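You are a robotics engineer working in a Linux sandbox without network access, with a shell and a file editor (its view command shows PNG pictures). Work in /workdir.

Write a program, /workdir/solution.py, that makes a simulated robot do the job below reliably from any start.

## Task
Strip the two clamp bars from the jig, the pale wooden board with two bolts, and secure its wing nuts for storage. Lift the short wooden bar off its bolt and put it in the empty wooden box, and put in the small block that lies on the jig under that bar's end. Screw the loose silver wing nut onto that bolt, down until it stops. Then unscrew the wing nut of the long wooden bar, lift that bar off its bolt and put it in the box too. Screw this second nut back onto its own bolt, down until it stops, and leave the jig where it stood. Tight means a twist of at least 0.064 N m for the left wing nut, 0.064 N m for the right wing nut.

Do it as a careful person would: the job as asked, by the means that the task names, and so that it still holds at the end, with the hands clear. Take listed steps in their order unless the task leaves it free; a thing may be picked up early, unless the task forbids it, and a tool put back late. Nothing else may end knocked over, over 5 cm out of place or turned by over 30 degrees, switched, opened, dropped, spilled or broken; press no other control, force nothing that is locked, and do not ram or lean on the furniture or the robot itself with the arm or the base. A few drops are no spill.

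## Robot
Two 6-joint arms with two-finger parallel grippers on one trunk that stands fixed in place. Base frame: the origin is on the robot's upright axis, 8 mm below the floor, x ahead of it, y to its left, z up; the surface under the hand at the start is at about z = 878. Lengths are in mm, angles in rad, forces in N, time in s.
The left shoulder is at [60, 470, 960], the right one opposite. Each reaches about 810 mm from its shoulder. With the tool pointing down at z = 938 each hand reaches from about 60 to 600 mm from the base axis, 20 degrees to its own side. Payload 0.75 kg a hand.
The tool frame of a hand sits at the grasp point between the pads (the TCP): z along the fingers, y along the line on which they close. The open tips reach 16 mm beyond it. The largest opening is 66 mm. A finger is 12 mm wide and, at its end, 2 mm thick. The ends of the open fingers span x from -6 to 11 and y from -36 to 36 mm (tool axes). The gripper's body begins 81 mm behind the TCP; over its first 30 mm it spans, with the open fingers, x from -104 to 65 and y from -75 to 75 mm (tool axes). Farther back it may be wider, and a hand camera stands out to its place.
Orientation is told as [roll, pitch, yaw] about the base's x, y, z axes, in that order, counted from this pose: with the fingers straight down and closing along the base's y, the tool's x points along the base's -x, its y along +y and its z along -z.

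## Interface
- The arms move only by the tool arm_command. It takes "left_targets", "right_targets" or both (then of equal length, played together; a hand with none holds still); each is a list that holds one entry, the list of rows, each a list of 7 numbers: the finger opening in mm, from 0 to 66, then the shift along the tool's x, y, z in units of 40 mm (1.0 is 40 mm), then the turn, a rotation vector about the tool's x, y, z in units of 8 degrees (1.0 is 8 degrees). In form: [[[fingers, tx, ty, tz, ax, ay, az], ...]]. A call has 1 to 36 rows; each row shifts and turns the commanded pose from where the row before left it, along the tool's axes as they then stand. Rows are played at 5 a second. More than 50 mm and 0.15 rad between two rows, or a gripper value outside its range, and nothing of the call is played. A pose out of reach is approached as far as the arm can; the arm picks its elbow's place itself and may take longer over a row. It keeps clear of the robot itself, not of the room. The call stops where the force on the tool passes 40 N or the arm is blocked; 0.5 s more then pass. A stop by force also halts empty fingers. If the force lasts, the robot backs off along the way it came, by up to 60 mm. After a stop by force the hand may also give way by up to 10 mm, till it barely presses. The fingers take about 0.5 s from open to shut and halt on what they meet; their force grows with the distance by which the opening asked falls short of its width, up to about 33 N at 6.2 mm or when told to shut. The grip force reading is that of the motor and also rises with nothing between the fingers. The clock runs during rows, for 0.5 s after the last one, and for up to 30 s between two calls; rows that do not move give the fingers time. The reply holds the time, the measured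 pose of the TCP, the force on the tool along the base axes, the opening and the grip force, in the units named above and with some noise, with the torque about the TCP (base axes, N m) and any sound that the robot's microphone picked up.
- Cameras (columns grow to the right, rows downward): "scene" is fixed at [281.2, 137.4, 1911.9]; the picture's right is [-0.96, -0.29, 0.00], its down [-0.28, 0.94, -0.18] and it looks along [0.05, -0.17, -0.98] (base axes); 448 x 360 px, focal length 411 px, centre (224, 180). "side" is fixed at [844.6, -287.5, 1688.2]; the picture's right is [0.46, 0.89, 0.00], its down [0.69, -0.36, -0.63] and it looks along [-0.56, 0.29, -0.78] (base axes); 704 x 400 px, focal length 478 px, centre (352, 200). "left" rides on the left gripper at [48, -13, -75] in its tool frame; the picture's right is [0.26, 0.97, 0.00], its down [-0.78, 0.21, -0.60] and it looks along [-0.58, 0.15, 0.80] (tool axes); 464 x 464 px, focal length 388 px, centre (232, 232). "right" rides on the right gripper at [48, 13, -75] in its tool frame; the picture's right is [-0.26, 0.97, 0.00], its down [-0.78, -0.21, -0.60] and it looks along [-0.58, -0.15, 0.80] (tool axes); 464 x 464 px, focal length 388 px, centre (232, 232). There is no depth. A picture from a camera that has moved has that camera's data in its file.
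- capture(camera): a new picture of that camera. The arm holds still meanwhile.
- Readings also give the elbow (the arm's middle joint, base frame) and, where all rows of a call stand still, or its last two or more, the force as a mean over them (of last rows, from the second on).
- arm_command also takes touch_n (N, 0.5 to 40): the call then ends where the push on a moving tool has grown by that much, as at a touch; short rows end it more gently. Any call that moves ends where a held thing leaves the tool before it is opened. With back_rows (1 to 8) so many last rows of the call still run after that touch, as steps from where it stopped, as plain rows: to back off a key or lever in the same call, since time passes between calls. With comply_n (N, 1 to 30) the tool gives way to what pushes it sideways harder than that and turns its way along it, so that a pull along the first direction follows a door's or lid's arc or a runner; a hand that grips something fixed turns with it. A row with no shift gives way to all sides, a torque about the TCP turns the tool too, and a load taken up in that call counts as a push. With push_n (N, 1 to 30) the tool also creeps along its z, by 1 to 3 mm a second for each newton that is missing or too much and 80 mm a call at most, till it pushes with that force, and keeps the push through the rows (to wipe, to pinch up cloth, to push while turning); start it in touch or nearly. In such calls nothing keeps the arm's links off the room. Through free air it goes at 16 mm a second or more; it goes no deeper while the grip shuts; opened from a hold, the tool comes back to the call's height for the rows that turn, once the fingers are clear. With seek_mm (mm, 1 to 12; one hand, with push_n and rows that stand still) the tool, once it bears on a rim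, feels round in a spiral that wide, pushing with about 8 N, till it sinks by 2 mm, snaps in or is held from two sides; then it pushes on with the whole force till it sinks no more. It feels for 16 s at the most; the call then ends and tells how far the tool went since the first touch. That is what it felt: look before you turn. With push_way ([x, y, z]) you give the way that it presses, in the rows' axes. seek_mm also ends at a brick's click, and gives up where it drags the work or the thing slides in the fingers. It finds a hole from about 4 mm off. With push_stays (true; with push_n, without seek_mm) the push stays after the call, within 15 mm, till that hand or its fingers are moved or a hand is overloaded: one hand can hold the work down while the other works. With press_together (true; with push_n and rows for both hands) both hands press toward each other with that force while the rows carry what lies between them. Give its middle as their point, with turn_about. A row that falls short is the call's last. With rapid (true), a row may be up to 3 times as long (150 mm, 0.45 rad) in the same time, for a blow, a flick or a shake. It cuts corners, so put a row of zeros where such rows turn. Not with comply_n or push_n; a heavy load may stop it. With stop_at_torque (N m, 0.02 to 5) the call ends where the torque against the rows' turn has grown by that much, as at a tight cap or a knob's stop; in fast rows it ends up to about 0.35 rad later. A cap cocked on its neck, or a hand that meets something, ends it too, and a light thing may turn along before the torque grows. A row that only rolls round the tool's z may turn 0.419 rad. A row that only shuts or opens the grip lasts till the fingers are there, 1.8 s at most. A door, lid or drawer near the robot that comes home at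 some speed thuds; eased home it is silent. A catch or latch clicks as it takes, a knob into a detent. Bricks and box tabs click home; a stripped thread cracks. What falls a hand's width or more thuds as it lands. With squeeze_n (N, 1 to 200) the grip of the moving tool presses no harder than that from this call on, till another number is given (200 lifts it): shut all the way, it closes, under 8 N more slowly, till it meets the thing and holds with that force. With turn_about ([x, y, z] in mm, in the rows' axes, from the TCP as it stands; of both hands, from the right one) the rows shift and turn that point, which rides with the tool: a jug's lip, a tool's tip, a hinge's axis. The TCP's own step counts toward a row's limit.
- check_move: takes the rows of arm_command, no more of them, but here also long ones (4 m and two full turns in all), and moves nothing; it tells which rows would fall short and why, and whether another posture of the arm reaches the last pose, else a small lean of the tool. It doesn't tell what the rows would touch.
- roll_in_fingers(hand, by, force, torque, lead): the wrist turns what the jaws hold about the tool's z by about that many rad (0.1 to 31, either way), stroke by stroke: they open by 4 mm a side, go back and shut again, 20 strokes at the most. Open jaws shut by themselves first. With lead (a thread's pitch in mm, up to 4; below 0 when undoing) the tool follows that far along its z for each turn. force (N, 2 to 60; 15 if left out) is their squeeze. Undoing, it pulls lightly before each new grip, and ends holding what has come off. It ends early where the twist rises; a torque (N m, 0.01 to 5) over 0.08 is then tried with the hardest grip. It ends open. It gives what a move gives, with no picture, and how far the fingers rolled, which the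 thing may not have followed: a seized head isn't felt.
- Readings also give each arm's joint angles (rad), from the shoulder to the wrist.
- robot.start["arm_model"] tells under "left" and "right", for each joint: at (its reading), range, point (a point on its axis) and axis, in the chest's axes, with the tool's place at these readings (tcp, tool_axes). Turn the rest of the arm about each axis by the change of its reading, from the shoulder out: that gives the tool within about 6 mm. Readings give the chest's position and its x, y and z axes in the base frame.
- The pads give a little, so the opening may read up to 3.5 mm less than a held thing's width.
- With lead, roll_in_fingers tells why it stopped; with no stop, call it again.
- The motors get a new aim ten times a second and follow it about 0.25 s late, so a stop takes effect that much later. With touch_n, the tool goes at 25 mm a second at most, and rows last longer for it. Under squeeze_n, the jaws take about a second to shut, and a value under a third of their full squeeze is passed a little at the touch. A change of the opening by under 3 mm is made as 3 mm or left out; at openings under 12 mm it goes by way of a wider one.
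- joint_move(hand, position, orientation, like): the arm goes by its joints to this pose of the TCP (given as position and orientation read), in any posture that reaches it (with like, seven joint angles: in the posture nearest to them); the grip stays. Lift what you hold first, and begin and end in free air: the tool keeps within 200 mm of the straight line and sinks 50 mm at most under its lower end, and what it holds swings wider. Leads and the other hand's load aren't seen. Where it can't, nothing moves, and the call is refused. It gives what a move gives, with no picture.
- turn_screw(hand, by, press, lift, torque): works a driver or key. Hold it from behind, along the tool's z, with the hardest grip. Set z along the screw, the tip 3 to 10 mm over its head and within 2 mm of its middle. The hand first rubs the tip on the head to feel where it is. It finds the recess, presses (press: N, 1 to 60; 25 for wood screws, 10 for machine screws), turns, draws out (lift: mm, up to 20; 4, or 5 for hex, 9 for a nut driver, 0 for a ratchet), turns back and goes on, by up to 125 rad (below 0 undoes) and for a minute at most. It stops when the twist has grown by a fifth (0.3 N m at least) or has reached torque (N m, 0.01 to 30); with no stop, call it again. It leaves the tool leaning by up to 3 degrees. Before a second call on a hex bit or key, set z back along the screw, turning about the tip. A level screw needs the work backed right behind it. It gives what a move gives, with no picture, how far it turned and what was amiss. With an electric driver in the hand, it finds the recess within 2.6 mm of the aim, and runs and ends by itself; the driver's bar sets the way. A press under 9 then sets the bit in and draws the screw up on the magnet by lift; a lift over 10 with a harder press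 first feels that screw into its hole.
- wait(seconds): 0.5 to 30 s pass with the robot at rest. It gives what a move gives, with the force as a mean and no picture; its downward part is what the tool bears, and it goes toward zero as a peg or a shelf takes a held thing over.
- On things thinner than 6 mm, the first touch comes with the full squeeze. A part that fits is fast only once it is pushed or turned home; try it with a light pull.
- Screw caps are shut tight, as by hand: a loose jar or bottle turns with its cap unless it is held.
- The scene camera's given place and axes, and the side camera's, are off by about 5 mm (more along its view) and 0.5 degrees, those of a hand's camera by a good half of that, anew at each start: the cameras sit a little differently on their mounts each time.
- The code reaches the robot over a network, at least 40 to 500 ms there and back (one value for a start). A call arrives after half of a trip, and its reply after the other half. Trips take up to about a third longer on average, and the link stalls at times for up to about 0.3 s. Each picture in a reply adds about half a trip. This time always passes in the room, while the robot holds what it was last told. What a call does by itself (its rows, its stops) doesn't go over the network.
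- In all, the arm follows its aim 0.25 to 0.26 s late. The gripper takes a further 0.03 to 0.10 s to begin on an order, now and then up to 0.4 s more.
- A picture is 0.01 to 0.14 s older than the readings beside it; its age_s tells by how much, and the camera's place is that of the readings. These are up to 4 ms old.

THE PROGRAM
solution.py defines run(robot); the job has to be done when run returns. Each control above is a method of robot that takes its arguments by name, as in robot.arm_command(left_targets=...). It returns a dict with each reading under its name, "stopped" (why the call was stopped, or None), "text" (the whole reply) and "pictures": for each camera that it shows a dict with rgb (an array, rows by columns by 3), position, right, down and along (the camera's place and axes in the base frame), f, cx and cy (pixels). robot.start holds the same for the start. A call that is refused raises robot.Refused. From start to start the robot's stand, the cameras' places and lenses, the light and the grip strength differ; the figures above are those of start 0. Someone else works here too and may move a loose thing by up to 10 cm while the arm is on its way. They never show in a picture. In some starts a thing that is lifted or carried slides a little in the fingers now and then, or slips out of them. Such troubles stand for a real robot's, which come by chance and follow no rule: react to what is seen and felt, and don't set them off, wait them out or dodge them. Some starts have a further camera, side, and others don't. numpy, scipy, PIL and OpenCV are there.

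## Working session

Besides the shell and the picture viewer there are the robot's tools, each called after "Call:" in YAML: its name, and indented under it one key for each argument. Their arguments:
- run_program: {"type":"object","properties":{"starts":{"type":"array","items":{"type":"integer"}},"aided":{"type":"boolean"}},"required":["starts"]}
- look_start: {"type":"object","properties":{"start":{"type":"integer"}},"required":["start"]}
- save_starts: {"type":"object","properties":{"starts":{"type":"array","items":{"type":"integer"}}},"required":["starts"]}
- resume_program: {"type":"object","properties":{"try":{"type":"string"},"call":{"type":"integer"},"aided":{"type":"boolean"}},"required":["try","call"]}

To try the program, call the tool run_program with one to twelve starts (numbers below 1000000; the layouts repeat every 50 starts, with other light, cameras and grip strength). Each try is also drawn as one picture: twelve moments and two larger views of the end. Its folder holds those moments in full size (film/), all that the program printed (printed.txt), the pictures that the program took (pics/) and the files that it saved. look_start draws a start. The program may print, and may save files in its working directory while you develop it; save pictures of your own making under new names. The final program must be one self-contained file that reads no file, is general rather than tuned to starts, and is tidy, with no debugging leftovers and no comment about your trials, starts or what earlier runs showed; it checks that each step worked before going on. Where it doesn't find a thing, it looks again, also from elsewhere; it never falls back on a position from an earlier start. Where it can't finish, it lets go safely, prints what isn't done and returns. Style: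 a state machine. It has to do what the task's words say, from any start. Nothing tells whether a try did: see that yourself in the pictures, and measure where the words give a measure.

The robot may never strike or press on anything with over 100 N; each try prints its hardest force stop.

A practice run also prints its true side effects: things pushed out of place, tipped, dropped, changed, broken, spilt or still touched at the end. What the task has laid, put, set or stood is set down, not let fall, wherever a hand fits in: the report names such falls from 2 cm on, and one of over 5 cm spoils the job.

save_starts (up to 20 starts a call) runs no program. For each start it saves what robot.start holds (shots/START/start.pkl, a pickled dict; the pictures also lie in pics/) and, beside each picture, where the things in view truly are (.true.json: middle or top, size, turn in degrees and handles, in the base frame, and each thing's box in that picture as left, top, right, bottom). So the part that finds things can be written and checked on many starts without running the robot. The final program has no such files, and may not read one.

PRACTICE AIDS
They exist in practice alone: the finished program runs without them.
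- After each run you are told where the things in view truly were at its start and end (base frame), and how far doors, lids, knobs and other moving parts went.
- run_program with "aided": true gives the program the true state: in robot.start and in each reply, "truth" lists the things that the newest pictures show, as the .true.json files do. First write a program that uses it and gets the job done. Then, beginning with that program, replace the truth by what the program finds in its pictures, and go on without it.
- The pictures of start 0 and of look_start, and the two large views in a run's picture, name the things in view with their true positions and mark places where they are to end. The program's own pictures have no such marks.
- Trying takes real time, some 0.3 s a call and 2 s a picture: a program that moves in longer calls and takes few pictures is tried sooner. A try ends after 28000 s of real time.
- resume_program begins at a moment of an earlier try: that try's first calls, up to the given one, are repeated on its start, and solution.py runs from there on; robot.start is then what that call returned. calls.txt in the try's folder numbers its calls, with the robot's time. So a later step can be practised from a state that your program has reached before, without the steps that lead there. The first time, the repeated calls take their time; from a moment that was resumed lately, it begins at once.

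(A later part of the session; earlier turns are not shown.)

```bash
cd /workdir; for s in 925 814; do echo == $s; grep -v '^\s*$' runs/055_start$s/out.txt | cut -c1-200 | head -120; done
```

```text
== 925
cal 0 right True m0.47 s0.86 v0.77 [-1.6 -0.7 -0.3  1.1  0.2  1.7] [ 6.6 -7.5 10.8]
cal 1 right True m0.30 s0.78 v0.54 [-0.7 -0.7 -0.4  0.6  0.6  2.5] [12.6 -7.5  9.9]
  2 box  m0.67 s0.75 v1.00 ; m0.51 s0.78 v1.00 ; m0.49 s0.79 v0.89 [-13.9   2.7   3.5]
cal 3 left True m0.55 s0.87 v0.83 [-1.3 -0.1 -0.2  3.6 -0.2 -1. ] [ 9.  -5.4 12.5]
cal 4 left True m0.22 s0.73 v0.41 [-1.7 -0.1 -0.   3.7 -0.3 -1.3] [ 7.4 -6.7 13.8]
  5 on_bolt long bar  m0.49 s0.62 v0.83 e2,-2,0 t5
  6 on_bolt short bar  m0.45 s0.76 v1.00 e-2,1,2 t11
== 15/40 real 63 cpu 14 stow short bar
  7 jig  m0.22 s0.90 v0.34 (-1,-0,-0.5 y-0) jig 0,0,0 y0 t5
  8 again short bar  m0.37 s0.66 v0.79 e-3,1,-0 t11
  9 again short bar  m0.41 s0.89 v0.59 e-3,1,-0 t11
31/78 picked short bar l 0.0  26.8 [ 1.2  0.  19.1] jig -1,1,0 y0 t5
  10 held  m0.46 s0.74 v0.68 [ 2.8 -0.1 17.1] 1 e2,1,1 t5
41/96 released; fell 0.0 believed 0.0 e2,0,0 t5 jig -1,1,0 y0 t5
  11 again short bar  m0.60 s0.82 v1.00 e3,-2,0 t5
  12 again short bar  m0.53 s0.80 v0.85 e4,-1,1 t5
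55/129 picked short bar r 0.0  26.8 [ 0.6  0.  22.6] jig -1,1,0 y0 t5
  13 held  m0.43 s0.81 v0.72 [ 1.6 -0.1 19.9] -1 e-9,-7,2 t17
66/148 released; fell 5.0 believed 0.0 e-4,-7,4 t0 jig -1,1,0 y0 t5
  14 box  m0.58 s0.81 v1.00 [-13.6   2.4   3.7]
  15 again short bar  m0.71 s0.85 v1.00 e-13,3,4 t0
== 70/154 real 211 cpu 37 stow block
  16 jig  m0.37 s0.92 v0.55 (-2,2,0.5 y-0) jig -1,1,0 y0 t5
  17 lying block  m0.55 s0.93 v0.87 ; m0.37 s0.42 v0.90 e-3,0,0 t5
  18 again block  m0.52 s0.90 v0.86 e-2,-0,0 t5
  19 again block  m0.67 s0.95 v1.00 e-3,-1,1 t5
  20 again block  m0.62 s0.75 v1.00 e-1,-2,0 t5
87/186 picked block r 0.0  19.9 [ 0.2  0.  17.2] jig -1,1,0 y0 t5
  21 held  m0.33 s0.91 v0.56 [ 1.2 -0.  15.6] -2 e-5,-5,2 t18
97/201 released; fell 4.0 believed 0.0 e-3,-6,4 t0 jig -1,1,0 y0 t5
  22 box  m0.57 s0.80 v0.99 [-14.1   2.4   4. ]
  23 again block  m0.77 s0.99 v1.00 e-13,4,4 t0
CYCLE 0 1.5 True
  24 jig  m0.39 s0.96 v0.56 (-2,1,0.3 y-0) jig -1,1,0 y0 t5
  25 jig  m0.47 s0.97 v0.64 (-1,0,1.6 y-0) jig -1,1,0 y0 t5
  26 on_bolt right wing nut NO m0.05 s0.23 v1.00 ; m0.08 s0.18 v1.00 
  27 lying right wing nut  m0.13 s0.18 v0.91 ; m0.14 s0.31 v0.63 ; m0.22 s0.46 v0.78 e88,104,22 t0
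  28 again right wing nut NO m0.23 s0.48 v0.95 e88,104,22 t0
  29 lying right wing nut  m0.18 s0.26 v1.00 ; m0.19 s0.32 v0.92 ; m0.28 s0.52 v0.88 e85,101,22 t0
  30 again right wing nut NO m0.12 s0.19 v0.97 e85,101,22 t0
  31 lying right wing nut  m0.17 s0.25 v1.00 ; m0.23 s0.14 v0.91 ; m0.25 s0.56 v0.63 e92,98,22 t0
  32 again right wing nut NO m0.02 s0.10 v0.72 e92,98,22 t0
  33 lying right wing nut  m0.40 s0.69 v1.00 ; m0.35 s0.55 v1.00 ; m0.35 s0.49 v1.00 e-8,5,1 t0
  34 again right wing nut  m0.41 s0.80 v1.00 e-6,4,1 t0
  35 again right wing nut  m0.46 s0.79 v1.00 e-6,4,1 t0
  36 again right wing nut  m0.43 s0.65 v1.00 e-4,3,2 t0
  SHUT 7.0 r 28.8 at [ 2.2 -0.3 20.3] e-4,2,2 t0
  SHUT 200.0 r 28.1 at [ 2.2 -0.3 20.3] e-4,2,2 t0
135/282 picked right wing nut r 0.0  28.1 [ 2.2  0.  20.3] jig -1,1,0 y0 t5
141/300 brace ('left', array([ 1.3, -3.9, 16.8]), array([-73.7, 138.1,  -3.5])) jig 1,0,0 y0 t5
  37 jig  m0.12 s0.80 v0.19 (0,-2,-0.5 y-0) jig 1,0,0 y0 t5
  38 held  m0.42 s0.66 v0.84 [ 2.1  0.1 19.8] -0 e0,-2,3 t5
  39 jig  m0.11 s0.85 v0.17 (1,-2,0.5 y-0) jig 1,0,0 y0 t5
  40 held  m0.42 s0.69 v0.85 [ 2.1  0.2 19.8] -1 e1,-2,3 t6
  41 jig  m0.08 s0.93 v0.12 (2,-3,0.8 y-1) jig 0,-1,0 y0 t5
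  free False 42 m0.084 s0.95 15.9 nut 69.9 T60 r250 t5 jig -3,-1,9 y-1 t5
  43 166/336  h53.0>53.4 T53 r249 t5 [-3.7  7.6 15.4] ttLttLLt jig 0,-2,0 y0 t5
GOT 1.5 True 1 T53 r249 t5
  44 jig  m0.11 s0.88 v0.17 (2,-3,0.6 y-1) jig 1,-1,0 y0 t5
  free True 45 m0.124 s0.88 -0.1 [46 0.41] [47 0.31] [48 0.00] nut 71.0 T71 r205 t5 jig 1,-1,0 y0 t5
  49 held  m0.43 s0.63 v0.87 [-1.8  0.1 18.9] 1 e0,-2,1 t4
190/378 released; fell 0.0 believed -0.0 e2,-2,1 t5 jig 1,-1,0 y0 t5
CYCLE 1 0.0 True
  50 jig  m0.37 s0.97 v0.52 (-1,-1,0.6 y-0) jig 1,-1,0 y0 t5
  51 again right wing nut  m0.48 s0.67 v1.00 e-1,-1,0 t5
  52 again right wing nut  m0.54 s0.79 v1.00 e1,-2,1 t5
  SHUT 7.0 r 28.9 at [-0.6  0.5 21.4] e1,-1,1 t4
  SHUT 200.0 r 28.2 at [-0.6  0.5 21.4] e1,-1,1 t4
208/409 picked right wing nut r 0.0  28.2 [-0.6  0.  21.4] jig 1,-1,0 y0 t5
215/425 brace ('left', array([ 1.6, -3.5, 18.7]), array([-76.3, 140.9,  -1.8])) jig 1,-1,0 y0 t5
  53 jig  m0.13 s0.80 v0.20 (0,-3,-0.4 y-0) jig 1,-1,0 y0 t5
  54 held  m0.43 s0.63 v0.86 [ 0.4  0.2 20.4] 1 e-0,-2,2 t5
  55 jig  m0.12 s0.82 v0.18 (1,-3,0.3 y-1) jig 1,-1,0 y0 t5
  56 held  m0.43 s0.68 v0.86 [ 0.5  0.3 20.1] 1 e0,-1,3 t5
  ! 226 439.3 ['stopped in row 3 (left hand): the force on the tool passed its limit at 40 N (the readings are from after the stop); the commanded pose is now the measured one']
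  57 jig  m0.09 s0.93 v0.12 (0,-3,0.9 y-0) jig -1,-1,0 y0 t5
  free False 58 m0.085 s0.94 11.8 nut 67.6 T58 r247 t5 jig -3,-2,7 y0 t5
  59 238/459  h53.0>53.3 T53 r246 t5 [ 1.7 -0.9 23.5] LLttLLtt jig -1,-1,0 y1 t5
GOT 0.0 True 1 T53 r246 t5
  60 jig  m0.11 s0.85 v0.17 (-1,-3,0.5 y-0) jig -1,0,0 y0 t5
  free True 61 m0.125 s0.88 0.1 [62 0.41] [63 0.36] [64 0.00] nut 68.6 T68 r203 t4 jig -1,0,0 y1 t5
  65 held  m0.41 s0.66 v0.86 [ 0.5  0.2 18.1] 0 e0,-2,1 t5
259/500 released; fell 0.0 believed -0.0 e2,-2,0 t5 jig -1,0,0 y1 t5
CYCLE 2 1.5 False
  66 jig  m0.36 s0.96 v0.51 (-3,0,0.6 y0) jig -1,0,0 y1 t5
  67 again right wing nut  m0.49 s0.68 v1.00 e-2,-0,1 t5
  68 again right wing nut  m0.47 s0.71 v1.00 e1,-2,2 t5
  SHUT 200.0 r 28.1 at [ 1.   0.1 22.1] e2,-2,2 t4
276/528 picked right wing nut r 0.0  28.1 [ 1.   0.  22.1] jig -1,0,0 y1 t5
282/544 brace ('left', array([-1.1, -3.6, 19.1]), array([-73.4, 138.5,  -1.8])) jig -1,0,0 y1 t5
  69 jig  m0.13 s0.83 v0.19 (-1,-2,-0.5 y-0) jig -1,0,0 y1 t5
  70 held  m0.43 s0.67 v0.85 [ 1.3  0.2 21.5] -0 e1,-2,2 t5
  71 jig  m0.11 s0.84 v0.17 (-1,-2,0.3 y-0) jig -1,0,0 y1 t5
  72 held  m0.44 s0.69 v0.85 [ 1.4  0.3 21.4] -0 e1,-2,2 t6
  73 jig  m0.09 s0.94 v0.13 (0,-3,0.8 y-0) jig -1,-1,0 y0 t5
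  free False 74 m0.089 s0.93 8.5 nut 63.3 T57 r252 t5 jig -2,-1,4 y0 t5
  75 303/577  h53.0>53.3 T53 r253 t5 [-1.4  0.8 22.8] LLLLLLL jig -2,-1,0 y0 t5
GOT 1.5 False 1 T53 r253 t5
  76 jig  m0.11 s0.88 v0.17 (-1,-4,0.5 y-0) jig -1,-2,0 y0 t5
  free True 77 m0.131 s0.85 2.9 [78 0.42] [79 0.41] [80 0.00] nut 74.9 T75 r204 t5 jig -1,-2,0 y0 t5
  81 held  m0.42 s0.70 v0.85 [ 1.1  0.1 22.1] 2 e1,-1,2 t6
320/616 released; fell 0.0 believed -0.0 e2,-1,1 t5 jig -1,-1,0 y0 t5
CYCLE 3 0.0 False
  82 jig  m0.37 s0.96 v0.53 (-3,-1,0.7 y-0) jig -1,-1,0 y0 t5
  83 again right wing nut  m0.50 s0.72 v1.00 e-1,-1,1 t5
  84 again right wing nut  m0.48 s0.75 v1.00 e1,-1,1 t5
  SHUT 200.0 r 28.1 at [-0.4 -0.5 20.7] e2,-1,1 t5
337/644 picked right wing nut r 0.0  28.1 [-0.4  0.  20.7] jig -1,-1,0 y0 t5
343/659 brace ('left', array([-2. ,  0.8, 21. ]), array([-73.6, 139.2,  -1.8])) jig -1,-2,0 y0 t5
  85 jig  m0.13 s0.80 v0.19 (-2,-3,-0.3 y-0) jig -1,-1,0 y0 t5
  86 held  m0.43 s0.70 v0.85 [ 0.3  0.1 19.7] -0 e1,-1,3 t5
  87 jig  m0.11 s0.86 v0.17 (-1,-4,0.2 y-0) jig -1,-2,0 y0 t5
  88 held  m0.43 s0.72 v0.85 [ 0.3  0.1 19.7] -0 e1,-2,2 t5
  89 jig  m0.09 s0.93 v0.12 (-0,-4,1.1 y-0) jig -2,-2,0 y0 t5
  free False 90 m0.087 s0.93 11.3 nut 68.3 T58 r70 t5 jig -3,-2,7 y-1 t5
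  91 368/695  h53.0>53.3 T53 r69 t5 [ 0.6  3.5 22.2] LLttLLtt jig -1,-2,0 y0 t5
GOT 0.0 False 1 T53 r69 t5
  92 jig  m0.11 s0.85 v0.17 (-0,-5,0.5 y-1) jig -1,-2,0 y0 t5
  free True 93 m0.129 s0.81 1.8 [94 0.41] [95 0.38] [96 0.00] nut 71.6 T72 r24 t5 jig -1,-2,0 y0 t5
  97 held  m0.40 s0.67 v0.85 [ 0.2  0.2 20.5] 1 e0,-2,2 t4
== 814
cal 0 right True m0.48 s0.81 v0.84 [ 0.9 -0.2  0.  -2.2 -0.6  0. ] [-5.4 -2.7 -2.8]
cal 1 right True m0.31 s0.78 v0.55 [ 0.7 -0.2  0.1 -2.1 -0.8 -0.2] [-7.2 -2.9 -1.8]
  2 box  m0.58 s0.78 v1.00 ; m0.53 s0.77 v1.00 ; m0.51 s0.77 v0.98 [-3.4  0.5 -2. ]
cal 3 left True m0.53 s0.86 v0.80 [ 0.8 -0.2 -0.   0.7 -0.9 -3.8] [-0.5 -2.1 -0.3]
cal 4 left True m0.20 s0.69 v0.41 [ 0.4 -0.   0.1  0.7 -1.1 -4.2] [-3.5 -2.6  1.2]
  5 on_bolt long bar  m0.46 s0.56 v0.84 e2,-3,0 t5
  6 on_bolt short bar  m0.54 s0.78 v0.91 e-2,1,-1 t11
== 15/40 real 68 cpu 15 stow short bar
  7 jig  m0.21 s0.86 v0.33 (-2,-1,-0.4 y0) jig 0,0,0 y0 t5
  8 jig  m0.09 s0.66 v0.17 (-2,-1,-0.7 y-0) jig 0,0,0 y0 t5
31/69 dragged l r [-26.  31.] jig -15,29,0 y-5 t5
  9 jig  m0.23 s0.85 v0.35 (-17,29,0.2 y-5) jig -15,29,0 y-5 t5
  10 again short bar  m0.46 s0.83 v0.80 e-2,1,-1 t11
  11 again short bar  m0.33 s0.87 v0.52 e-3,0,-1 t11
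47/99 picked short bar l -15.0  26.7 [ 1.2  0.  18.1] jig -16,29,0 y-5 t5
  12 held  m0.44 s0.82 v0.63 [ 0.6  0.4 18.7] -15 e-3,-1,-2 t4
57/115 released; fell 1.0 believed -0.0 e-2,-2,-1 t5 jig -16,29,0 y-5 t5
  13 again short bar  m0.56 s0.77 v1.00 e1,2,-2 t5
  14 again short bar  m0.42 s0.76 v0.72 e-2,0,0 t5
71/145 picked short bar r -15.0  26.7 [ 3.   0.  20.6] jig -16,29,0 y-5 t5
  15 held  m0.38 s0.80 v0.61 [ 2.5 -0.1 19.4] -16 e-2,-2,-1 t19
83/165 released; fell 3.0 believed 0.0 e1,-2,-3 t0 jig -16,29,0 y-5 t5
  16 box  m0.63 s0.88 v1.00 [-3.4 -0.5 -2. ]
  17 again short bar  m0.74 s0.83 v1.00 e-4,-1,-2 t0
== 87/171 real 226 cpu 35 stow block
  18 jig  m0.45 s0.93 v0.62 (-17,29,-0.0 y-5) jig -16,29,0 y-5 t5
  19 lying block  m0.45 s0.78 v0.90 ; m0.42 s0.63 v1.00 e-1,1,-1 t5
  20 again block  m0.47 s0.83 v0.88 e-1,1,-1 t5
  21 again block  m0.67 s0.84 v1.00 e-1,-1,-1 t5
  22 again block  m0.56 s0.65 v1.00 e-2,-1,-1 t5
110/214 picked block l -5.0  20.0 [ 0.8  0.  17. ] jig -15,29,0 y-5 t5
  23 held  m0.40 s0.90 v0.54 [ 0.3  0.2 16.6] -6 e-2,-1,-1 t5
120/229 released; fell 3.0 believed 0.0 e0,1,0 t5 jig -15,29,0 y-5 t5
  24 again block  m0.59 s0.86 v1.00 e-1,1,-0 t5
  25 again block  m0.61 s0.87 v1.00 e-0,1,-1 t5
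135/255 picked block r -5.0  35.0 [ 0.4  0.  19. ] jig -15,29,0 y-5 t5
  26 held  m0.49 s0.98 v0.68 [-0.3 -0.1 18.1] -3 e137,-268,-56 t8
146/272 released; fell 0.0 believed 0.0 e138,-266,-87 t8 jig -15,29,0 y-5 t5
  27 box  m0.63 s0.87 v1.00 [-3.2 -0.3 -1.9]
  28 again block  m0.75 s0.81 v1.00 e137,-267,-87 t8
CYCLE 0 0.0 True
  29 jig  m0.43 s0.96 v0.59 (-16,30,-0.0 y-5) jig -15,29,0 y-5 t5
  30 jig  m0.50 s0.96 v0.68 (-16,29,-0.5 y-5) jig -15,29,0 y-5 t5
  31 on_bolt right wing nut NO m0.02 s0.06 v1.00 ; m0.17 s0.34 v1.00 
  32 lying right wing nut NO m0.22 s0.21 v0.95 ; m0.17 s0.33 v0.70 ; m0.19 s0.24 v0.98 
  33 lying right wing nut NO m0.07 s0.20 v0.96 ; m0.13 s0.20 v0.92 ; m0.17 s0.28 v0.64 
  34 lying right wing nut  m0.44 s0.81 v1.00 ; m0.29 s0.58 v1.00 ; m0.31 s0.50 v1.00 e-2,1,-1 t0
  35 again right wing nut  m0.43 s0.71 v1.00 e-2,1,-0 t0
  36 again right wing nut  m0.45 s0.78 v1.00 e-2,1,0 t0
  37 again right wing nut  m0.45 s0.65 v1.00 e-3,2,0 t0
  SHUT 7.0 r 28.8 at [ 0.5  0.9 19. ] e-3,2,0 t0
  SHUT 200.0 r 28.1 at [ 0.5  0.9 19. ] e-3,2,0 t0
173/331 picked right wing nut r -5.0  28.1 [ 0.5  0.  19. ] jig -15,29,0 y-5 t5
  38 held  m0.39 s0.55 v0.87 [-0.4  0.  20.2] -5 e-1,2,0 t4
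181/343 released; fell 0.0 believed 0.0 e-1,2,-0 t5 jig -15,29,0 y-5 t5
  39 again right wing nut  m0.49 s0.60 v1.00 e-1,0,0 t5
  40 again right wing nut  m0.47 s0.62 v1.00 e-2,1,1 t5
  SHUT 7.0 l 28.8 at [ 0.9 -2.  23.4] e-3,2,1 t4
  SHUT 200.0 l 28.1 at [ 0.9 -2.5 23.2] e-4,2,1 t5
198/371 picked right wing nut l 0.0  28.1 [ 0.9  0.  23.2] jig -15,29,0 y-5 t5
  ! 200 377.4 ['stopped in row 17 (left hand): the held thing left the tool; the commanded pose is now the measured one']
setback while trying to on: the right wing nut slipped out of the hand
  41 jig  m0.26 s0.95 v0.36 (-16,29,-0.5 y-5) jig -15,29,0 y-5 t5
  42 jig  m0.23 s0.96 v0.30 (-16,29,-1.0 y-5) jig -15,29,0 y-5 t5
  43 on_bolt right wing nut NO m0.05 s0.12 v1.00 ; m0.13 s0.28 v1.00 e61,57,93 t0
  44 lying right wing nut  m0.12 s0.42 v0.22 ; m0.21 s0.30 v1.00 ; m0.30 s0.57 v0.60 e106,-30,5 t0
  45 again right wing nut  m0.28 s0.32 v0.63 e101,-32,5 t0
213/402 stand up
226/436 RAKED right wing nut left [25.  2.  0.] [0. 0. 0.] e126,-30,5 t0 jig -6,24,0 y-2 t5
setback while trying to on: the right wing nut had to be tipped off its wing first
  46 jig  m0.29 s0.93 v0.40 (-7,24,-0.9 y-2) jig -6,24,0 y-2 t5
  47 jig  m0.24 s0.96 v0.31 (-7,24,-0.5 y-2) jig -6,24,0 y-2 t5
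  48 on_bolt right wing nut NO m0.07 s0.13 v1.00 ; m0.14 s0.30 v1.00 e126,-30,-1 t0
  49 lying right wing nut  m0.09 s0.28 v0.68 ; m0.30 s0.46 v0.68 ; m0.27 s0.58 v0.58 e212,-136,57 t0
  50 again right wing nut NO m0.13 s0.31 v0.65 e212,-136,57 t0
  51 lying right wing nut  m0.52 s0.78 v1.00 ; m0.31 s0.41 v1.00 ; m0.31 s0.44 v1.00 e-2,1,-1 t0
  52 again right wing nut  m0.51 s0.72 v1.00 e-2,2,-0 t0
  53 again right wing nut  m0.49 s0.73 v1.00 e-2,2,-0 t0
  54 again right wing nut  m0.31 s0.50 v1.00 e-3,1,-0 t0
  SHUT 7.0 l 29.0 at [ 1.9  0.3 24.3] e-3,1,-0 t0
  SHUT 200.0 l 28.1 at [ 2.   0.3 24.3] e-3,1,-0 t0
258/498 picked right wing nut l -5.0  28.1 [ 2.   0.  24.3] jig -6,24,0 y-2 t5
  55 held  m0.36 s0.53 v0.87 [ 1.5  1.6 24.6] -6 e2,-1,1 t14
266/511 released; fell 1.0 believed -0.0 e2,-2,-1 t5 jig -6,24,0 y-2 t5
  56 again right wing nut  m0.41 s0.60 v1.00 e3,-1,-0 t5
  57 again right wing nut  m0.46 s0.60 v1.00 e2,-2,1 t5
  SHUT 7.0 l 28.8 at [-0.3  0.4 24.4] e1,-1,1 t4
  SHUT 200.0 l 28.1 at [-1.  -0.  24.4] e2,-1,1 t4
283/534 picked right wing nut l 0.0  28.1 [-1.   0.  24.4] jig -6,24,0 y-2 t5
285/542 brace None jig -6,24,0 y-2 t5
  58 jig  m0.17 s0.85 v0.27 (-8,23,-1.1 y-2) jig -6,24,0 y-2 t5
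  59 held  m0.38 s0.61 v0.89 [-1.6 -0.3 25.9] -0 e-2,-2,0 t8
  60 jig  m0.18 s0.87 v0.27 (-11,24,-0.1 y-2) jig -9,26,0 y-2 t4
  61 held  m0.38 s0.56 v0.90 [-3.2  1.4 26.6] 1 e-2,-1,-2 t3
setback while trying to on: the right wing nut sits askew in the hand
  62 held  m0.41 s0.59 v0.89 [-2.6  1.4 24.9] 2 e-1,-0,-0 t12
300/567 released; fell 1.0 believed -0.0 e-1,-0,1 t5 jig -10,26,0 y-2 t5
  63 jig  m0.26 s0.95 v0.36 (-11,26,-0.4 y-2) jig -10,26,0 y-2 t5
  64 jig  m0.17 s0.90 v0.23 (-11,25,-0.8 y-2) jig -10,26,0 y-2 t5
316/590 dragged l r [-11.   4.] jig -17,28,0 y-4 t5
  65 jig  m0.27 s0.96 v0.36 (-18,28,-0.5 y-5) jig -17,28,0 y-4 t5
  66 again right wing nut  m0.41 s0.64 v1.00 e-1,0,0 t5
  67 again right wing nut  m0.45 s0.64 v1.00 e-2,0,1 t5
  SHUT 7.0 l 28.8 at [ 0.1 -0.7 20.8] e-2,-1,1 t5
  SHUT 200.0 l 28.1 at [ 0.1 -0.7 20.8] e-2,-1,1 t5
330/611 picked right wing nut l 0.0  28.1 [ 0.1  0.  20.8] jig -17,28,0 y-4 t5
332/619 brace None jig -17,28,0 y-4 t5
  68 jig  m0.16 s0.85 v0.25 (-18,27,-1.2 y-5) jig -17,28,0 y-4 t5
  69 held  m0.41 s0.64 v0.87 [-0.   0.1 21.3] 1 e-2,-1,-0 t4
  70 jig  m0.17 s0.86 v0.25 (-18,27,-1.2 y-5) jig -17,28,0 y-4 t5
  71 held  m0.40 s0.63 v0.87 [-0.1  0.1 21.5] 1 e-2,-1,0 t4
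  72 jig NO m0.03 s0.32 v0.14 ; m0.03 s0.40 v0.14 (-18,27,-1.2 y-5) jig -16,28,0 y-4 t5
  73 jig NO m0.03 s0.41 v0.14 ; m0.03 s0.41 v0.14 (-18,27,-1.2 y-5) jig -16,28,0 y-4 t5
  free False 74 m0.036 s0.43 7.0 [75 0.30] [76 -0.11] [77 0.34] nut 63.6 T59 r321 t5 jig -17,27,7 y-3 t5
  78 362/667  h53.0>52.8 T52 r323 t5 [ 4.6 -5.3 21.4] LttLttLL jig -21,26,0 y-5 t5
GOT 0.0 True 4 T52 r323 t5
  79 372/684  h53.4>53.3 T53 r142 t5 [-0.5 -0.2 24.7] Lt jig -22,25,0 y-5 t5
  80 jig  m0.17 s0.92 v0.24 (-24,21,-1.1 y-5) jig -22,22,0 y-4 t5
  free True 81 m0.174 s0.86 0.1 [82 0.48] [83 0.33] [84 0.00] nut 71.2 T72 r91 t5 jig -22,22,0 y-4 t5
  85 held  m0.41 s0.65 v0.86 [-1.3 -0.2 15.7] 1 e-2,0,-0 t4
```

```bash
cd /workdir; cat src/f_move.py
```

```text
# ---------------------------------------------------------------- choosing grips

LEANS = np.arange(-40, 41, 5.0)     # degrees about the line on which the fingers close
TIP_GAP = 3.5                       # how far the fingertips stay above a thing's underside
PLAY, LEAST_PLAY = 16.0, 8.0        # how much wider than a thing the fingers open, to take it and to let it go
LANE = flat_pose(-12, 2, BOX_FLOOR, np.pi / 2)      # the part of the box that is kept free for the long bar
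CANT = 0.3                          # how far a thing may be tipped about its length as it goes in the box
NEVER = np.inf


def crowding(room):
    return np.where(room < 2, NEVER, 3 * np.maximum(12 - room, 0) ** 2 - 0.2 * np.minimum(room, 40))


class Grip:
    """One way to hold a thing: across one of its level axes, with the hand leaned about that axis.

    tool is the hand's pose in the thing's frame. For a toppled nut the fingertips go right down to the ground,
    and shut gently at first, since a hard squeeze on the slant of its wings would shoot it away.
    """

    def __init__(self, thing, axis, sign, lean, offset=0.0):
        by_hub = thing.is_nut and axis == 1
        self.thing, self.lean = thing, lean
        self.width = NUT_HUB if by_hub else thing.size[axis]
        self.makeshift = by_hub or offset != 0      # good only for moving the thing to where there is more room
        self.squeezes = [GENTLE_SQUEEZE, FULL_SQUEEZE] if thing.toppled else [FULL_SQUEEZE]
        self.cost = lean ** 2 / 5 + offset ** 2
        closing = sign * np.eye(3)[axis]
        along = turn(closing * np.radians(lean)) @ -UP
        tool = pose(rotation=np.column_stack([np.cross(closing, along), closing, along])) @ pose(-UP * (FINGERTIP - 4))
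        lowest = min(apply(tool, hand_points(0)[:8]), key=lambda point: point[2])
        if thing.toppled:
            self.tool = pose(TOPPLED_TIPS - lowest * (0, 1, 1)) @ tool
        else:
            self.tool = pose((offset, 0, TIP_GAP + 2.5 * (thing.is_nut and not by_hub) - lowest[2])) @ tool

    def costs(self, bench, arm, places, rise=20.0, play=PLAY):
        """How awkward it is for an arm to hold the thing so at each of these poses, and to rise from there."""
        tools = places @ self.tool
        able = arm.reaches(tools, rise)
        costs = np.full(len(tools), NEVER)
        if able.any():
            points = apply(tools[able], np.vstack([hand_points(self.width + play), hand_points(self.width)[:8]]))
            floor = np.minimum(bench.headroom(places[able, None, :3, 3]), 0) - 2
            costs[able] = np.where(bench.headroom(points) < floor, NEVER, self.cost + arm.roll_for(tools[able]) ** 2
                                   + crowding(bench.room(points, self.thing)))
        return costs


def grips_for(thing, makeshift):
    axes = [0] if thing.toppled else [axis for axis in (0, 1) if thing.size[axis] + PLAY < OPEN]
    grips = [Grip(thing, axis, sign, lean, offset) for axis in axes for sign in (-1, 1) for lean in LEANS
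             for offset in (0, -20, 20, -40, 40) if abs(offset) < thing.size[0] / 2.5]
    return sorted((grip for grip in grips if makeshift or not grip.makeshift), key=lambda grip: grip.cost)


def best_grips(bench, arm, offers, places):
    """For each pose the least cost and the grip for it, out of offers of grips with a cost of their own."""
    best, chosen = np.full(len(places), NEVER), np.full(len(places), None)
    for grip, extra in offers.items():
        unsettled = np.flatnonzero(best > grip.cost + extra)
        costs = grip.costs(bench, arm, places[unsettled]) + extra
        better = costs < best[unsettled]
        best[unsettled[better]], chosen[unsettled[better]] = costs[better], grip
    return best, chosen


def free_places(bench, thing):
    """Poses on the board where a thing can be set down for a while, and how cramped or near the edge each is."""
    margin = 20 + thing.size[0] / 20
    xs, ys = (np.linspace(margin - half, half - margin, int(half / 7)) for half in BOARD_SIZE[:2] / 2)
    places = np.concatenate(grid(bench.jig, xs, ys, np.radians(np.arange(0, 360, 15))))
    places = places[bench.inland(places[:, :3, 3]) > 0]
    rim = np.minimum(bench.inset(places[:, :3, 3]), bench.inland(places[:, :3, 3]) + 15)
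    costs = (crowding(bench.room(apply(places, thing.underside), thing) - 4)
             + np.maximum(20 + thing.size[0] / 6 - rim, 0) ** 2 / 2)
    return places[costs < NEVER], costs[costs < NEVER]


def box_places(bench, thing):
    """Poses for a thing in the box, on its floor or else on what lies there, and how cramped each is.

    It may be set down on one long edge first, with the hand leaned away from a wall.
    """
    lane, layers = bench.box @ LANE, (0.0, BLOCK_SIZE[2])
    if thing is bench.long_bar:
        steps = np.arange(-8, 8.1, 4.0)
        places = grid(lane, steps, steps, np.radians([-8, 0, 8, 172, 180, 188]), layers)
    else:
        step, twist = (14.0, 45) if thing is bench.block else (5.0, 15)
        places = grid(raised(bench.box, BOX_FLOOR), np.arange(-35, 35.1, step), np.arange(-70, 70.1, 14.0),
                      np.radians(np.arange(0, 360, twist)))
    places = np.concatenate([poses @ pose(UP * abs(cant) * thing.size[1] / 2, turn([cant, 0, 0]))
                             for cant in (0.0, -CANT, CANT) for poses in places])
    points = apply(places, thing.underside + UP * 6)
    room = np.minimum(bench.room(points, thing), bench.box_inset(points).min(-1) - BOX_WALL - 4)
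    costs = crowding(np.minimum(room, 12)) + (places[:, 2, 3] - lane[2, 3]) ** 3 / 1.5
    if thing is not bench.long_bar:
        costs += 3 * np.maximum(18 - gap(points, lane, bench.long_bar.corners), 0) ** 2
    return places[costs < NEVER], costs[costs < NEVER]


def fingertip_poses(tip, bearings, leans):
    """Poses of the tool with the shut fingertips on a point, for bearings and leans in degrees."""
    return np.array([pose(tip, turn(UP * bearing) @ turn([0, -lean, 0]) @ TOOL_DOWN @ turn(UP * spin)) @ FROM_FINGERTIP
                     for bearing in np.radians(bearings) for lean in np.radians(leans)
                     for spin in np.radians(range(0, 360, 30))])


def rake_shifts(bench, thing):
    """Level shifts that take a thing away from what hems it in and from the board's edge, the best first."""
    on_board = bench.over_board(thing.middle)
    ways = turn(np.outer(np.radians(range(0, 360, 5)), UP))[:, 0]
    shifts = ways[:, None] * np.arange(0, 26 if on_board else 61, 5.0)[:, None]
    points = apply(thing.pose, thing.underside + UP * 6) + shifts[:, :, None]
    edge = bench.inset(points) * (1 if on_board else -1)
    rooms = np.stack([bench.room(points[..., None, :], thing), edge]).clip(max=30)
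    least = np.minimum.accumulate(rooms.min(-1), axis=-1)
    free = (least > np.minimum(least[..., :1], 2) - 3).all(0) & (bench.inland(thing.middle + shifts) > -15)
    lengths = np.linalg.norm(shifts, axis=-1)
    gains = (rooms - rooms[:, :, :1]).sum(0).mean(-1) - lengths / 30
    useful = free & (lengths > 18 if thing.is_nut else gains > 0)
    return shifts[useful][np.argsort(-gains[useful])]


def rake_plan(bench, arms, thing):
    """The arm, its first pose and the shift with which the shut fingertips move a thing clear.

    They push a nut from behind, and rest on top of anything else.
    """
    tip = apply(thing.pose, UP * (thing.size[2] - 12 * thing.is_nut))
    tools, hand = fingertip_poses(tip, range(0, 360, 45), range(0, 31, 15)), hand_points(0)
    for shift in rake_shifts(bench, thing)[::3]:
        run_up = 22 * unit(shift) * thing.is_nut
        path = np.array([pose(offset) @ tools for offset in np.linspace(-run_up, shift - run_up, 3)])
        points = np.hstack([apply(poses, hand) for poses in path])
        room = np.where(bench.headroom(points) > -5, bench.room(points, thing), 0)
        costs = np.array([np.where(arm.reaches(path, 20).all(0), crowding(room) + 900 * tools[:, 2, 2], NEVER)
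                          + arm.roll_for(tools) ** 2 + 20 * abs(tools[:, :3, 0] @ unit(shift)) for arm in arms])
        if costs.min() < NEVER:
            number, best = np.unravel_index(costs.argmin(), costs.shape)
            return arms[number], path[0, best], shift
    raise Missing(thing, f"no hand can get hold of the {thing.name}")


def brace_pose(bench, arm, side):
    """A pose with the shut fingers on a near corner of the board, clear of a hand that turns above a bolt."""
    edges = apply(bench.jig, [[(x, y, 0) for x in range(-76, -30, 6)] for y in (-163, 140)])
    tips = [edge[np.argmax(bench.inland(edge) > -12)] for edge in edges]
    tools = np.concatenate([fingertip_poses(tip, range(-90, 91, 15), range(10, 51, 10)) for tip in tips])
    tools = tools[arm.reaches(tools, 75)]
    hand = hand_points(0)
    points = apply(tools, hand)
    away = np.linalg.norm(apply(inverse(bench.bolt(side)), points)[..., :2], axis=-1).min(-1) - TURNING_HAND
    room = np.minimum(bench.room(points) + 8, bench.headroom(points[:, hand[:, 2] < -20]) - 10)
    spare = np.minimum(away, room).clip(max=30) - 10 * tools[:, 2, 2]
    return tools[np.argmax(spare)] if (np.minimum(away, room) > 15).any() else None


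# ---------------------------------------------------------------- fetching and carrying

CLEARANCE = 16.0
EMPTY = 7.5         # with a smaller opening than this the fingers hold nothing
BRACE_FORCE, RAKE_FORCE = 12.0, 4.0
NEAR_VIEW, SEARCH_VIEW, BOX_VIEW = 175.0, 250.0, 330.0      # how far the camera is from what it looks at


class Porter:
    """Finds, picks up, carries and sets down the loose things, with one hand at a time."""

    def __init__(self, robot, bench):
        self.robot, self.bench = robot, bench
        self.arms = [Arm(robot, "left"), Arm(robot, "right")]
        self.arm = self.load = None
        self.helper = None          # the other arm, while it holds the jig down

    def use(self, arm):
        """Parks the hand that was at work, to make way for this one."""
        if self.arm not in (arm, None):
            self.travel(self.arm.parked)
        self.arm = arm

    def brace(self, side):
        """Has the other hand hold the jig down while this one works a bolt, where there is room for both."""
        helper = next(arm for arm in self.arms if arm is not self.arm)
        post = brace_pose(self.bench, helper, side)
        if self.helper is None and post is not None:
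            self.helper = helper
            helper.move(raised(post, 70), 0)
            helper.move(raised(post, 15), pace=15.0)
            helper.settle(raised(post, 15), 3.0, 5.0, 2)
            helper.move(post, pace=8.0)
            helper.send([[0] * 7] * 8, push_n=BRACE_FORCE, push_way=helper.downward, push_stays=True)

    def unbrace(self):
        helper, self.helper = self.helper, None
        if helper:
            helper.move(raised(helper.tool, 85), pace=15.0)
            helper.move(helper.parked)

    def lift_needed(self, tool):
        """How much higher than this pose the hand and its load are clear of everything."""
        points = hand_points(self.arm.opening)
        if self.load:
            points = np.vstack([points, apply(self.load.held, self.load.underside)])
        points = apply(tool, points)
        lift = max(0.0, CLEARANCE - self.bench.headroom(points))
        while self.bench.room(points + UP * lift) < CLEARANCE:
            lift += 4.0
        return lift

    def within_reach(self, tool):
        return self.arm.leaned(tool, reach=EASY_REACH + 10)

    def go(self, target, **options):
        stopped = self.arm.move(self.within_reach(target), **options)
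        self.check_load()
        if stopped and "reach" not in stopped and "left the tool" not in stopped:
            raise Setback(f"the {self.arm.side} hand was {stopped}")

    def clear_level(self, *ends):
        """How high both ends of a crossing must be for all of it to be clear. A hand that swings round dips."""
        arm, level = self.arm, -np.inf
        for _ in range(8):
            start, goal = (arm.joints_for(self.within_reach(raised(end, max(level - end[2, 3], 0)))) for end in ends)
            path = [arm.tool_at(joints) for joints in [start] + arm.path(start, goal, 15.0)]
            low = [max(tool[2, 3], level) + lift for tool in path for lift in [self.lift_needed(tool)] if lift > 0.5]
            if not low:
                break
            level = max(low) + 2
        return level

    def travel(self, target):
        """Rises as far as needed, and crosses over to a pose or to the first clear place above it."""
        self.unbrace()
        start, target = self.arm.tool, raised(target, self.lift_needed(self.within_reach(target)))
        level = self.clear_level(start, target)
        if level > start[2, 3]:
            self.go(raised(start, level - start[2, 3] + 1), pace=20.0)
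        self.go(raised(target, max(level - target[2, 3], 0)))
        if level > target[2, 3] + 5:
            self.go(target)

    def view(self, point, distance, bearing=None):
        self.travel(self.arm.view_pose(point, distance, bearing))
        if self.arm.opening < OPEN - 4:
            self.arm.grip(OPEN)
        return self.arm.look()

    def view_box(self, box):
        self.use(self.arms[1])
        return self.view(apply(box, (0, -40, BOX_SIZE[2])), BOX_VIEW, heading(self.bench.table) + np.pi / 2)

    def overview(self, camera="scene"):
        return Picture(self.robot.capture(camera=camera)["pictures"][camera])

    def nearest_arm(self, point):
        return min(self.arms, key=lambda arm: np.linalg.norm(point - arm.shoulder) - 120 * (arm is self.arm))

    def find(self, thing, centre):
        """Looks for a loose thing at a place, and then from places farther and farther around it."""
        centre = np.r_[centre[:2], self.bench.ground(centre)]
        nearer = np.clip(self.bench.inland(centre) + TABLE_LIP / 2, 30, 110)
        spots = [centre + self.bench.table[:3, :2] @ (x, y)
                 for x in (0, -nearer, 110) for y in (0, -110, 110, -220, 220)]
        for spot in sorted(spots, key=lambda spot: np.linalg.norm(spot - centre) + 0.6 * np.linalg.norm(spot[:2])):
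            self.use(self.nearest_arm(spot))
            if self.bench.see_lying(self.view(spot, SEARCH_VIEW), thing, spot):
                if self.bench.confirm(self.view(thing.middle, NEAR_VIEW + thing.size[0] / 3), thing):
                    return
        thing.pose = None
        raise Setback(f"the {thing.name} is nowhere to be seen")

    def check_load(self):
        load = self.load
        if load:
            load.pose = self.arm.tool @ load.held
            if self.arm.opening < EMPTY or "left the tool" in (self.arm.reply["stopped"] or ""):
                self.arm.grip(0)
                if self.arm.opening < EMPTY:
                    self.load = load.held = None
                    self.arm.grip(30)
                    raise Missing(load, f"the {load.name} slipped out of the hand")

    def pick(self, arm, grip):
        thing, bench = grip.thing, self.bench
        thing.misses += 1
        self.use(arm)
        axes = (thing.pose @ grip.tool)[:3, :3]
        self.travel(arm.facing(thing.middle + axes[:, 0] * thing.size[0] / 5, NEAR_VIEW + thing.size[0] / 3, axes))
        if arm.opening < OPEN - 4:
            arm.grip(OPEN)
        if not bench.still_lies(arm.look(), thing, 10):
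            raise Missing(thing, f"the {thing.name} is no longer where it was")
        arm.grip(grip.width + PLAY)
        self.travel(raised(thing.pose @ grip.tool, 30))
        close = raised(thing.pose @ grip.tool, thing.size[2] + 3)
        self.go(close, pace=15.0)
        arm.settle(close, 2.0, 4.0, 3)
        if (arm.tool - close)[2, 3] > 15:
            raise Missing(thing, f"something is in the way to the {thing.name}")
        seen = bench.still_lies(arm.look(), thing, 10 if thing.is_nut else 4)
        if not seen and (thing.is_nut or thing.misses == 1):
            raise Missing(thing, f"the {thing.name} is no longer where it was")
        arm.lower(thing.pose @ grip.tool)
        sunk = (thing.pose @ grip.tool - arm.tool)[2, 3]
        if thing.is_nut and not thing.face and sunk > 4:
            arm.move(close, pace=8.0)
            arm.lower(raised(thing.pose @ grip.tool, sunk / 2))
        for squeeze in grip.squeezes:
            arm.grip(0, squeeze)
            if not -4 < arm.opening - grip.width < 2:
                arm.grip(grip.width + PLAY)
                raise Missing(thing, f"the fingers did not close on the {thing.name}")
        self.load, thing.held = thing, inverse(arm.tool) @ thing.pose
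        thing.held[1, 3] = thing.misses = 0
        if thing.bolt:
            way = bench.jig[:3, 2] * (BOLT_HEIGHT + 12 - bench.height(thing))
            self.go(pose(way) @ arm.tool, pace=5.0)
            thing.bolt = None

    def rake(self, thing):
        """Slides a thing that cannot be gripped to where there is more room."""
        thing.misses = 0
        arm, tool, shift = rake_plan(self.bench, self.arms, thing)
        self.use(arm)
        self.travel(raised(tool, 30))
        arm.grip(0)
        arm.settle(raised(tool, 15), 2.0, 4.0, 3)
        arm.lower(tool)
        press = {} if thing.is_nut else {"push_n": RAKE_FORCE, "push_way": arm.downward}
        arm.send([[0] * 7] * 8, **press)
        arm.move(pose(shift) @ arm.tool, pace=4.0, **press)
        arm.move(raised(arm.tool, 25), pace=8.0)
        thing.pose = pose(shift) @ thing.pose

    def put(self, place, play=PLAY):
        """Sets the load down at a pose, and lets go of it."""
        arm, thing = self.arm, self.load
        self.travel(raised(place @ inverse(thing.held), 25))
        self.bench.see_held(arm.look(), thing, arm.tool)
        target = place @ inverse(thing.held)
        self.go(raised(target, 18), pace=15.0)
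        arm.settle(raised(target, 18), 2.0, 15.0, 2)
        self.check_load()
        arm.lower(target, 3.0)
        self.check_load()
        if (arm.tool - target)[2, 3] > 17:
            thing.misses += 1
            if thing.misses < 2:
                raise Setback(f"something is in the way of the {thing.name}")
            self.release(OPEN / 2)
            raise Missing(thing, f"the {thing.name} is caught on something")
        self.release(play)

    def release(self, play):
        thing = self.load
        self.arm.grip(min(self.arm.opening + play, OPEN))
        thing.held = self.load = None
        thing.misses = 0
        thing.pose = self.bench.resting(thing, thing.pose[None, :3, 3], heading(thing.pose))[0]

    def let_down(self):
        """Lowers the load onto whatever is under it, and lets go of it."""
        points = apply(self.load.pose, self.load.underside)[None]
        self.arm.lower(raised(self.arm.tool, (self.bench.relief(points, self.load) - points[..., 2]).max()), 3.0)
        self.release(PLAY)

    def set_aside(self):
        """Sets the load down on a roomy part of the board that is easy to reach."""
        arm, thing = self.arm, self.load
        places = free_places(self.bench, thing)[0]
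        tools = places @ inverse(thing.held)
        room = self.bench.room(apply(tools, hand_points(OPEN)[::3]), thing)
        rim = self.bench.inset(places[:, :3, 3])
        costs = (np.linalg.norm((tools - arm.tool)[:, :3, 3], axis=1) + 30 * abs(arm.roll_for(tools))
                 - 5 * np.minimum(room, 35) - 3 * np.minimum(rim, 50)
                 + 10 * np.maximum(arm.stretch(tools) - EASY_REACH + 15, 0))
        self.put(places[np.argmin(costs)])

    def plan(self, thing, wanted, grips):
        """The cost, the arm and the grip for taking a thing, and where to set it down for a new grip, if need be."""
        bench, rise = self.bench, 60.0 if thing.bolt else 20.0
        here = {arm: {grip: grip.costs(bench, arm, thing.pose[None], rise)[0] for grip in grips} for arm in self.arms}
        there = {arm: {grip: NEVER if grip.makeshift else wanted(arm, grip) for grip in grips} for arm in self.arms}
        plans = [(here[arm][grip] + there[arm][grip], arm, grip, None) for arm in self.arms for grip in grips]
        if min(plan[0] for plan in plans) > 300:
            places, cramped = free_places(bench, thing)
            onward = np.min([best_grips(bench, arm, there[arm], places)[0] for arm in self.arms], axis=0)
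            onward += cramped + 300 + np.linalg.norm(places[:, :3, 3] - thing.middle, axis=1) / 50
            places, onward = places[onward < NEVER], onward[onward < NEVER]
            for arm in self.arms if len(places) else []:
                costs, chosen = best_grips(bench, arm, here[arm], places)
                best = np.argmin(costs + onward)
                plans.append((costs[best] + onward[best], arm, chosen[best], places[best]))
        return min(plans, key=lambda plan: plan[0])

    def take(self, thing, wanted):
        """Gets a thing into a hand, by way of the other hand where need be.

        wanted(arm, grip) tells the cost of going on with that grip.
        """
        for _ in range(3):
            cost, arm, grip, place = self.plan(thing, wanted, grips_for(thing, makeshift=False))
            if cost == NEVER:
                cost, arm, grip, place = self.plan(thing, wanted, grips_for(thing, makeshift=True))
            if cost == NEVER and thing.bolt:
                raise Missing(thing, f"no hand can get hold of the {thing.name}")
            if cost == NEVER or (thing.misses > 1 and not thing.bolt):
                self.rake(thing)
                raise Missing(thing, f"the {thing.name} had to be slid clear first")
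            self.pick(arm, grip)
            if place is None:
                return grip
            self.put(place)
        raise Setback(f"the {thing.name} does not come within reach")

    def stow(self, thing):
        """Puts a thing in the box."""
        bench = self.bench

        def best_place(arm, grip, places, cramped):
            costs = grip.costs(bench, arm, places, 60.0, LEAST_PLAY) + cramped
            return (costs.min(), places[np.argmin(costs)]) if len(places) else (NEVER, None)

        choice = box_places(bench, thing)
        grip = self.take(thing, lambda arm, grip: best_place(arm, grip, *choice)[0] / 2)
        slot = inverse(bench.box) @ best_place(self.arm, grip, *choice)[1]
        for _ in range(2):
            self.travel(raised(bench.box @ slot @ grip.tool, BOX_SIZE[2] + 15))
            if not bench.box_moved(self.overview()):
                break
        if self.arm.stretch(bench.box @ slot @ grip.tool) > FULL_REACH:
            raise Setback("the box has been moved out of this hand's reach")
        self.put(bench.box @ slot, LEAST_PLAY)
        place, picture = thing.pose, self.view_box(bench.box)
        bench.see_box(picture, bench.box, 20, support=0.6)
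        thing.pose = place
        if not (bench.see_again(picture, thing) and bench.in_box(thing)):
            raise Missing(thing, f"the {thing.name} is not seen to lie in the box")

    def stand_up(self, nut):
        """Takes a toppled nut with the hand leaned one way, and lets it settle with the hand leaned the other."""
        if nut.face > 1:
            self.rake(nut)
            raise Missing(nut, f"the {nut.name} had to be tipped off its wing first")
        bench, rim = self.bench, apply(TOPPLED, (0, NUT_SIZE[1] / 2, 1))
        places, cramped = free_places(bench, nut)
        roomy = bench.over_board(places[:, :3, 3], 45)
        places = places[roomy] @ pose(rim + UP, turn([np.radians(72), 0, 0])) @ pose(-rim)

        def costs(arm, grip):
            return grip.costs(bench, arm, places) + cramped[roomy] if grip.tool[1, 2] < -0.4 else np.array([NEVER])

        grip = self.take(nut, lambda arm, grip: costs(arm, grip).min())
        self.put(places[np.argmin(costs(self.arm, grip))])
        self.find(nut, nut.middle)
        if nut.toppled:
            raise Setback(f"the {nut.name} fell back on its side")

    def drag_jig(self, side, shift):
        """Pinches the top of a bolt and drags the jig by it."""
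        bench, shift = self.bench, shift * (1, 1, 0)
        pinch = bench.bolt(side, BOLT_HEIGHT - (8 if bench.nuts[side].bolt else 13))
        ends = [pinch[:3, 3], pinch[:3, 3] + shift]
        arm = min(self.arms, key=lambda arm: np.linalg.norm(ends - arm.shoulder, axis=1).max())
        self.use(arm)
        far = max(ends, key=lambda end: np.linalg.norm(end - arm.shoulder))
        tool = arm.leaned(arm.upright(far) @ FROM_FINGERTIP, far, EASY_REACH - 15)
        hold = inverse(bench.jig) @ pose(ends[0] - far) @ tool
        self.travel(raised(bench.jig @ hold, 30))
        arm.grip(44)
        if not bench.see_jig(arm.look(), side, 9.0):
            raise Setback(f"the {side} bolt is not where it should be")
        arm.settle(raised(bench.jig @ hold, 12), 2.0, 4.0, 3)
        arm.lower(bench.jig @ hold)
        arm.grip(0)
        if arm.opening > 2:
            target = pose(shift) @ arm.tool
            arm.move(target, pace=4.0)
            arm.settle(target, 2.0, 5.0, 2)
            bench.place_jig(pose(shift) @ bench.jig)
        arm.grip(44)

    def swing_jig(self, angle):
        """Turns the jig about its right end, by pushing its left end along with the shut fingers."""
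        bench, arm, way = self.bench, self.arms[0], np.sign(angle)
        pivot = apply(bench.jig, (0, -150, 0))
        edge = apply(bench.jig, (way * BOARD_SIZE[0] / 2, 140, -BOARD_SIZE[2] + 2 - 3 * (way > 0)))
        push = -way * unit(bench.jig[:3, 0] * (1, 1, 0))
        edge[2] += 3 * (bench.inland(edge) < -15)
        self.use(arm)
        start, end = (arm.leaned(pose(tip, turn(UP * heading(bench.jig)) @ TOOL_DOWN) @ FROM_FINGERTIP, tip,
                                 EASY_REACH - 15)
                      for tip in (edge - 22 * push, edge + (290 * abs(angle) - 6) * push))
        self.travel(raised(start, 30))
        arm.grip(0)
        arm.settle(raised(start, 15), 3.0, 5.0, 2)
        arm.lower(start, 3.0)
        arm.move(end, pace=4.0)
        arm.move(pose(10 * (UP - push)) @ arm.tool, pace=8.0)
        bench.place_jig(pose(pivot, turn(UP * angle)) @ pose(-pivot) @ bench.jig)
```

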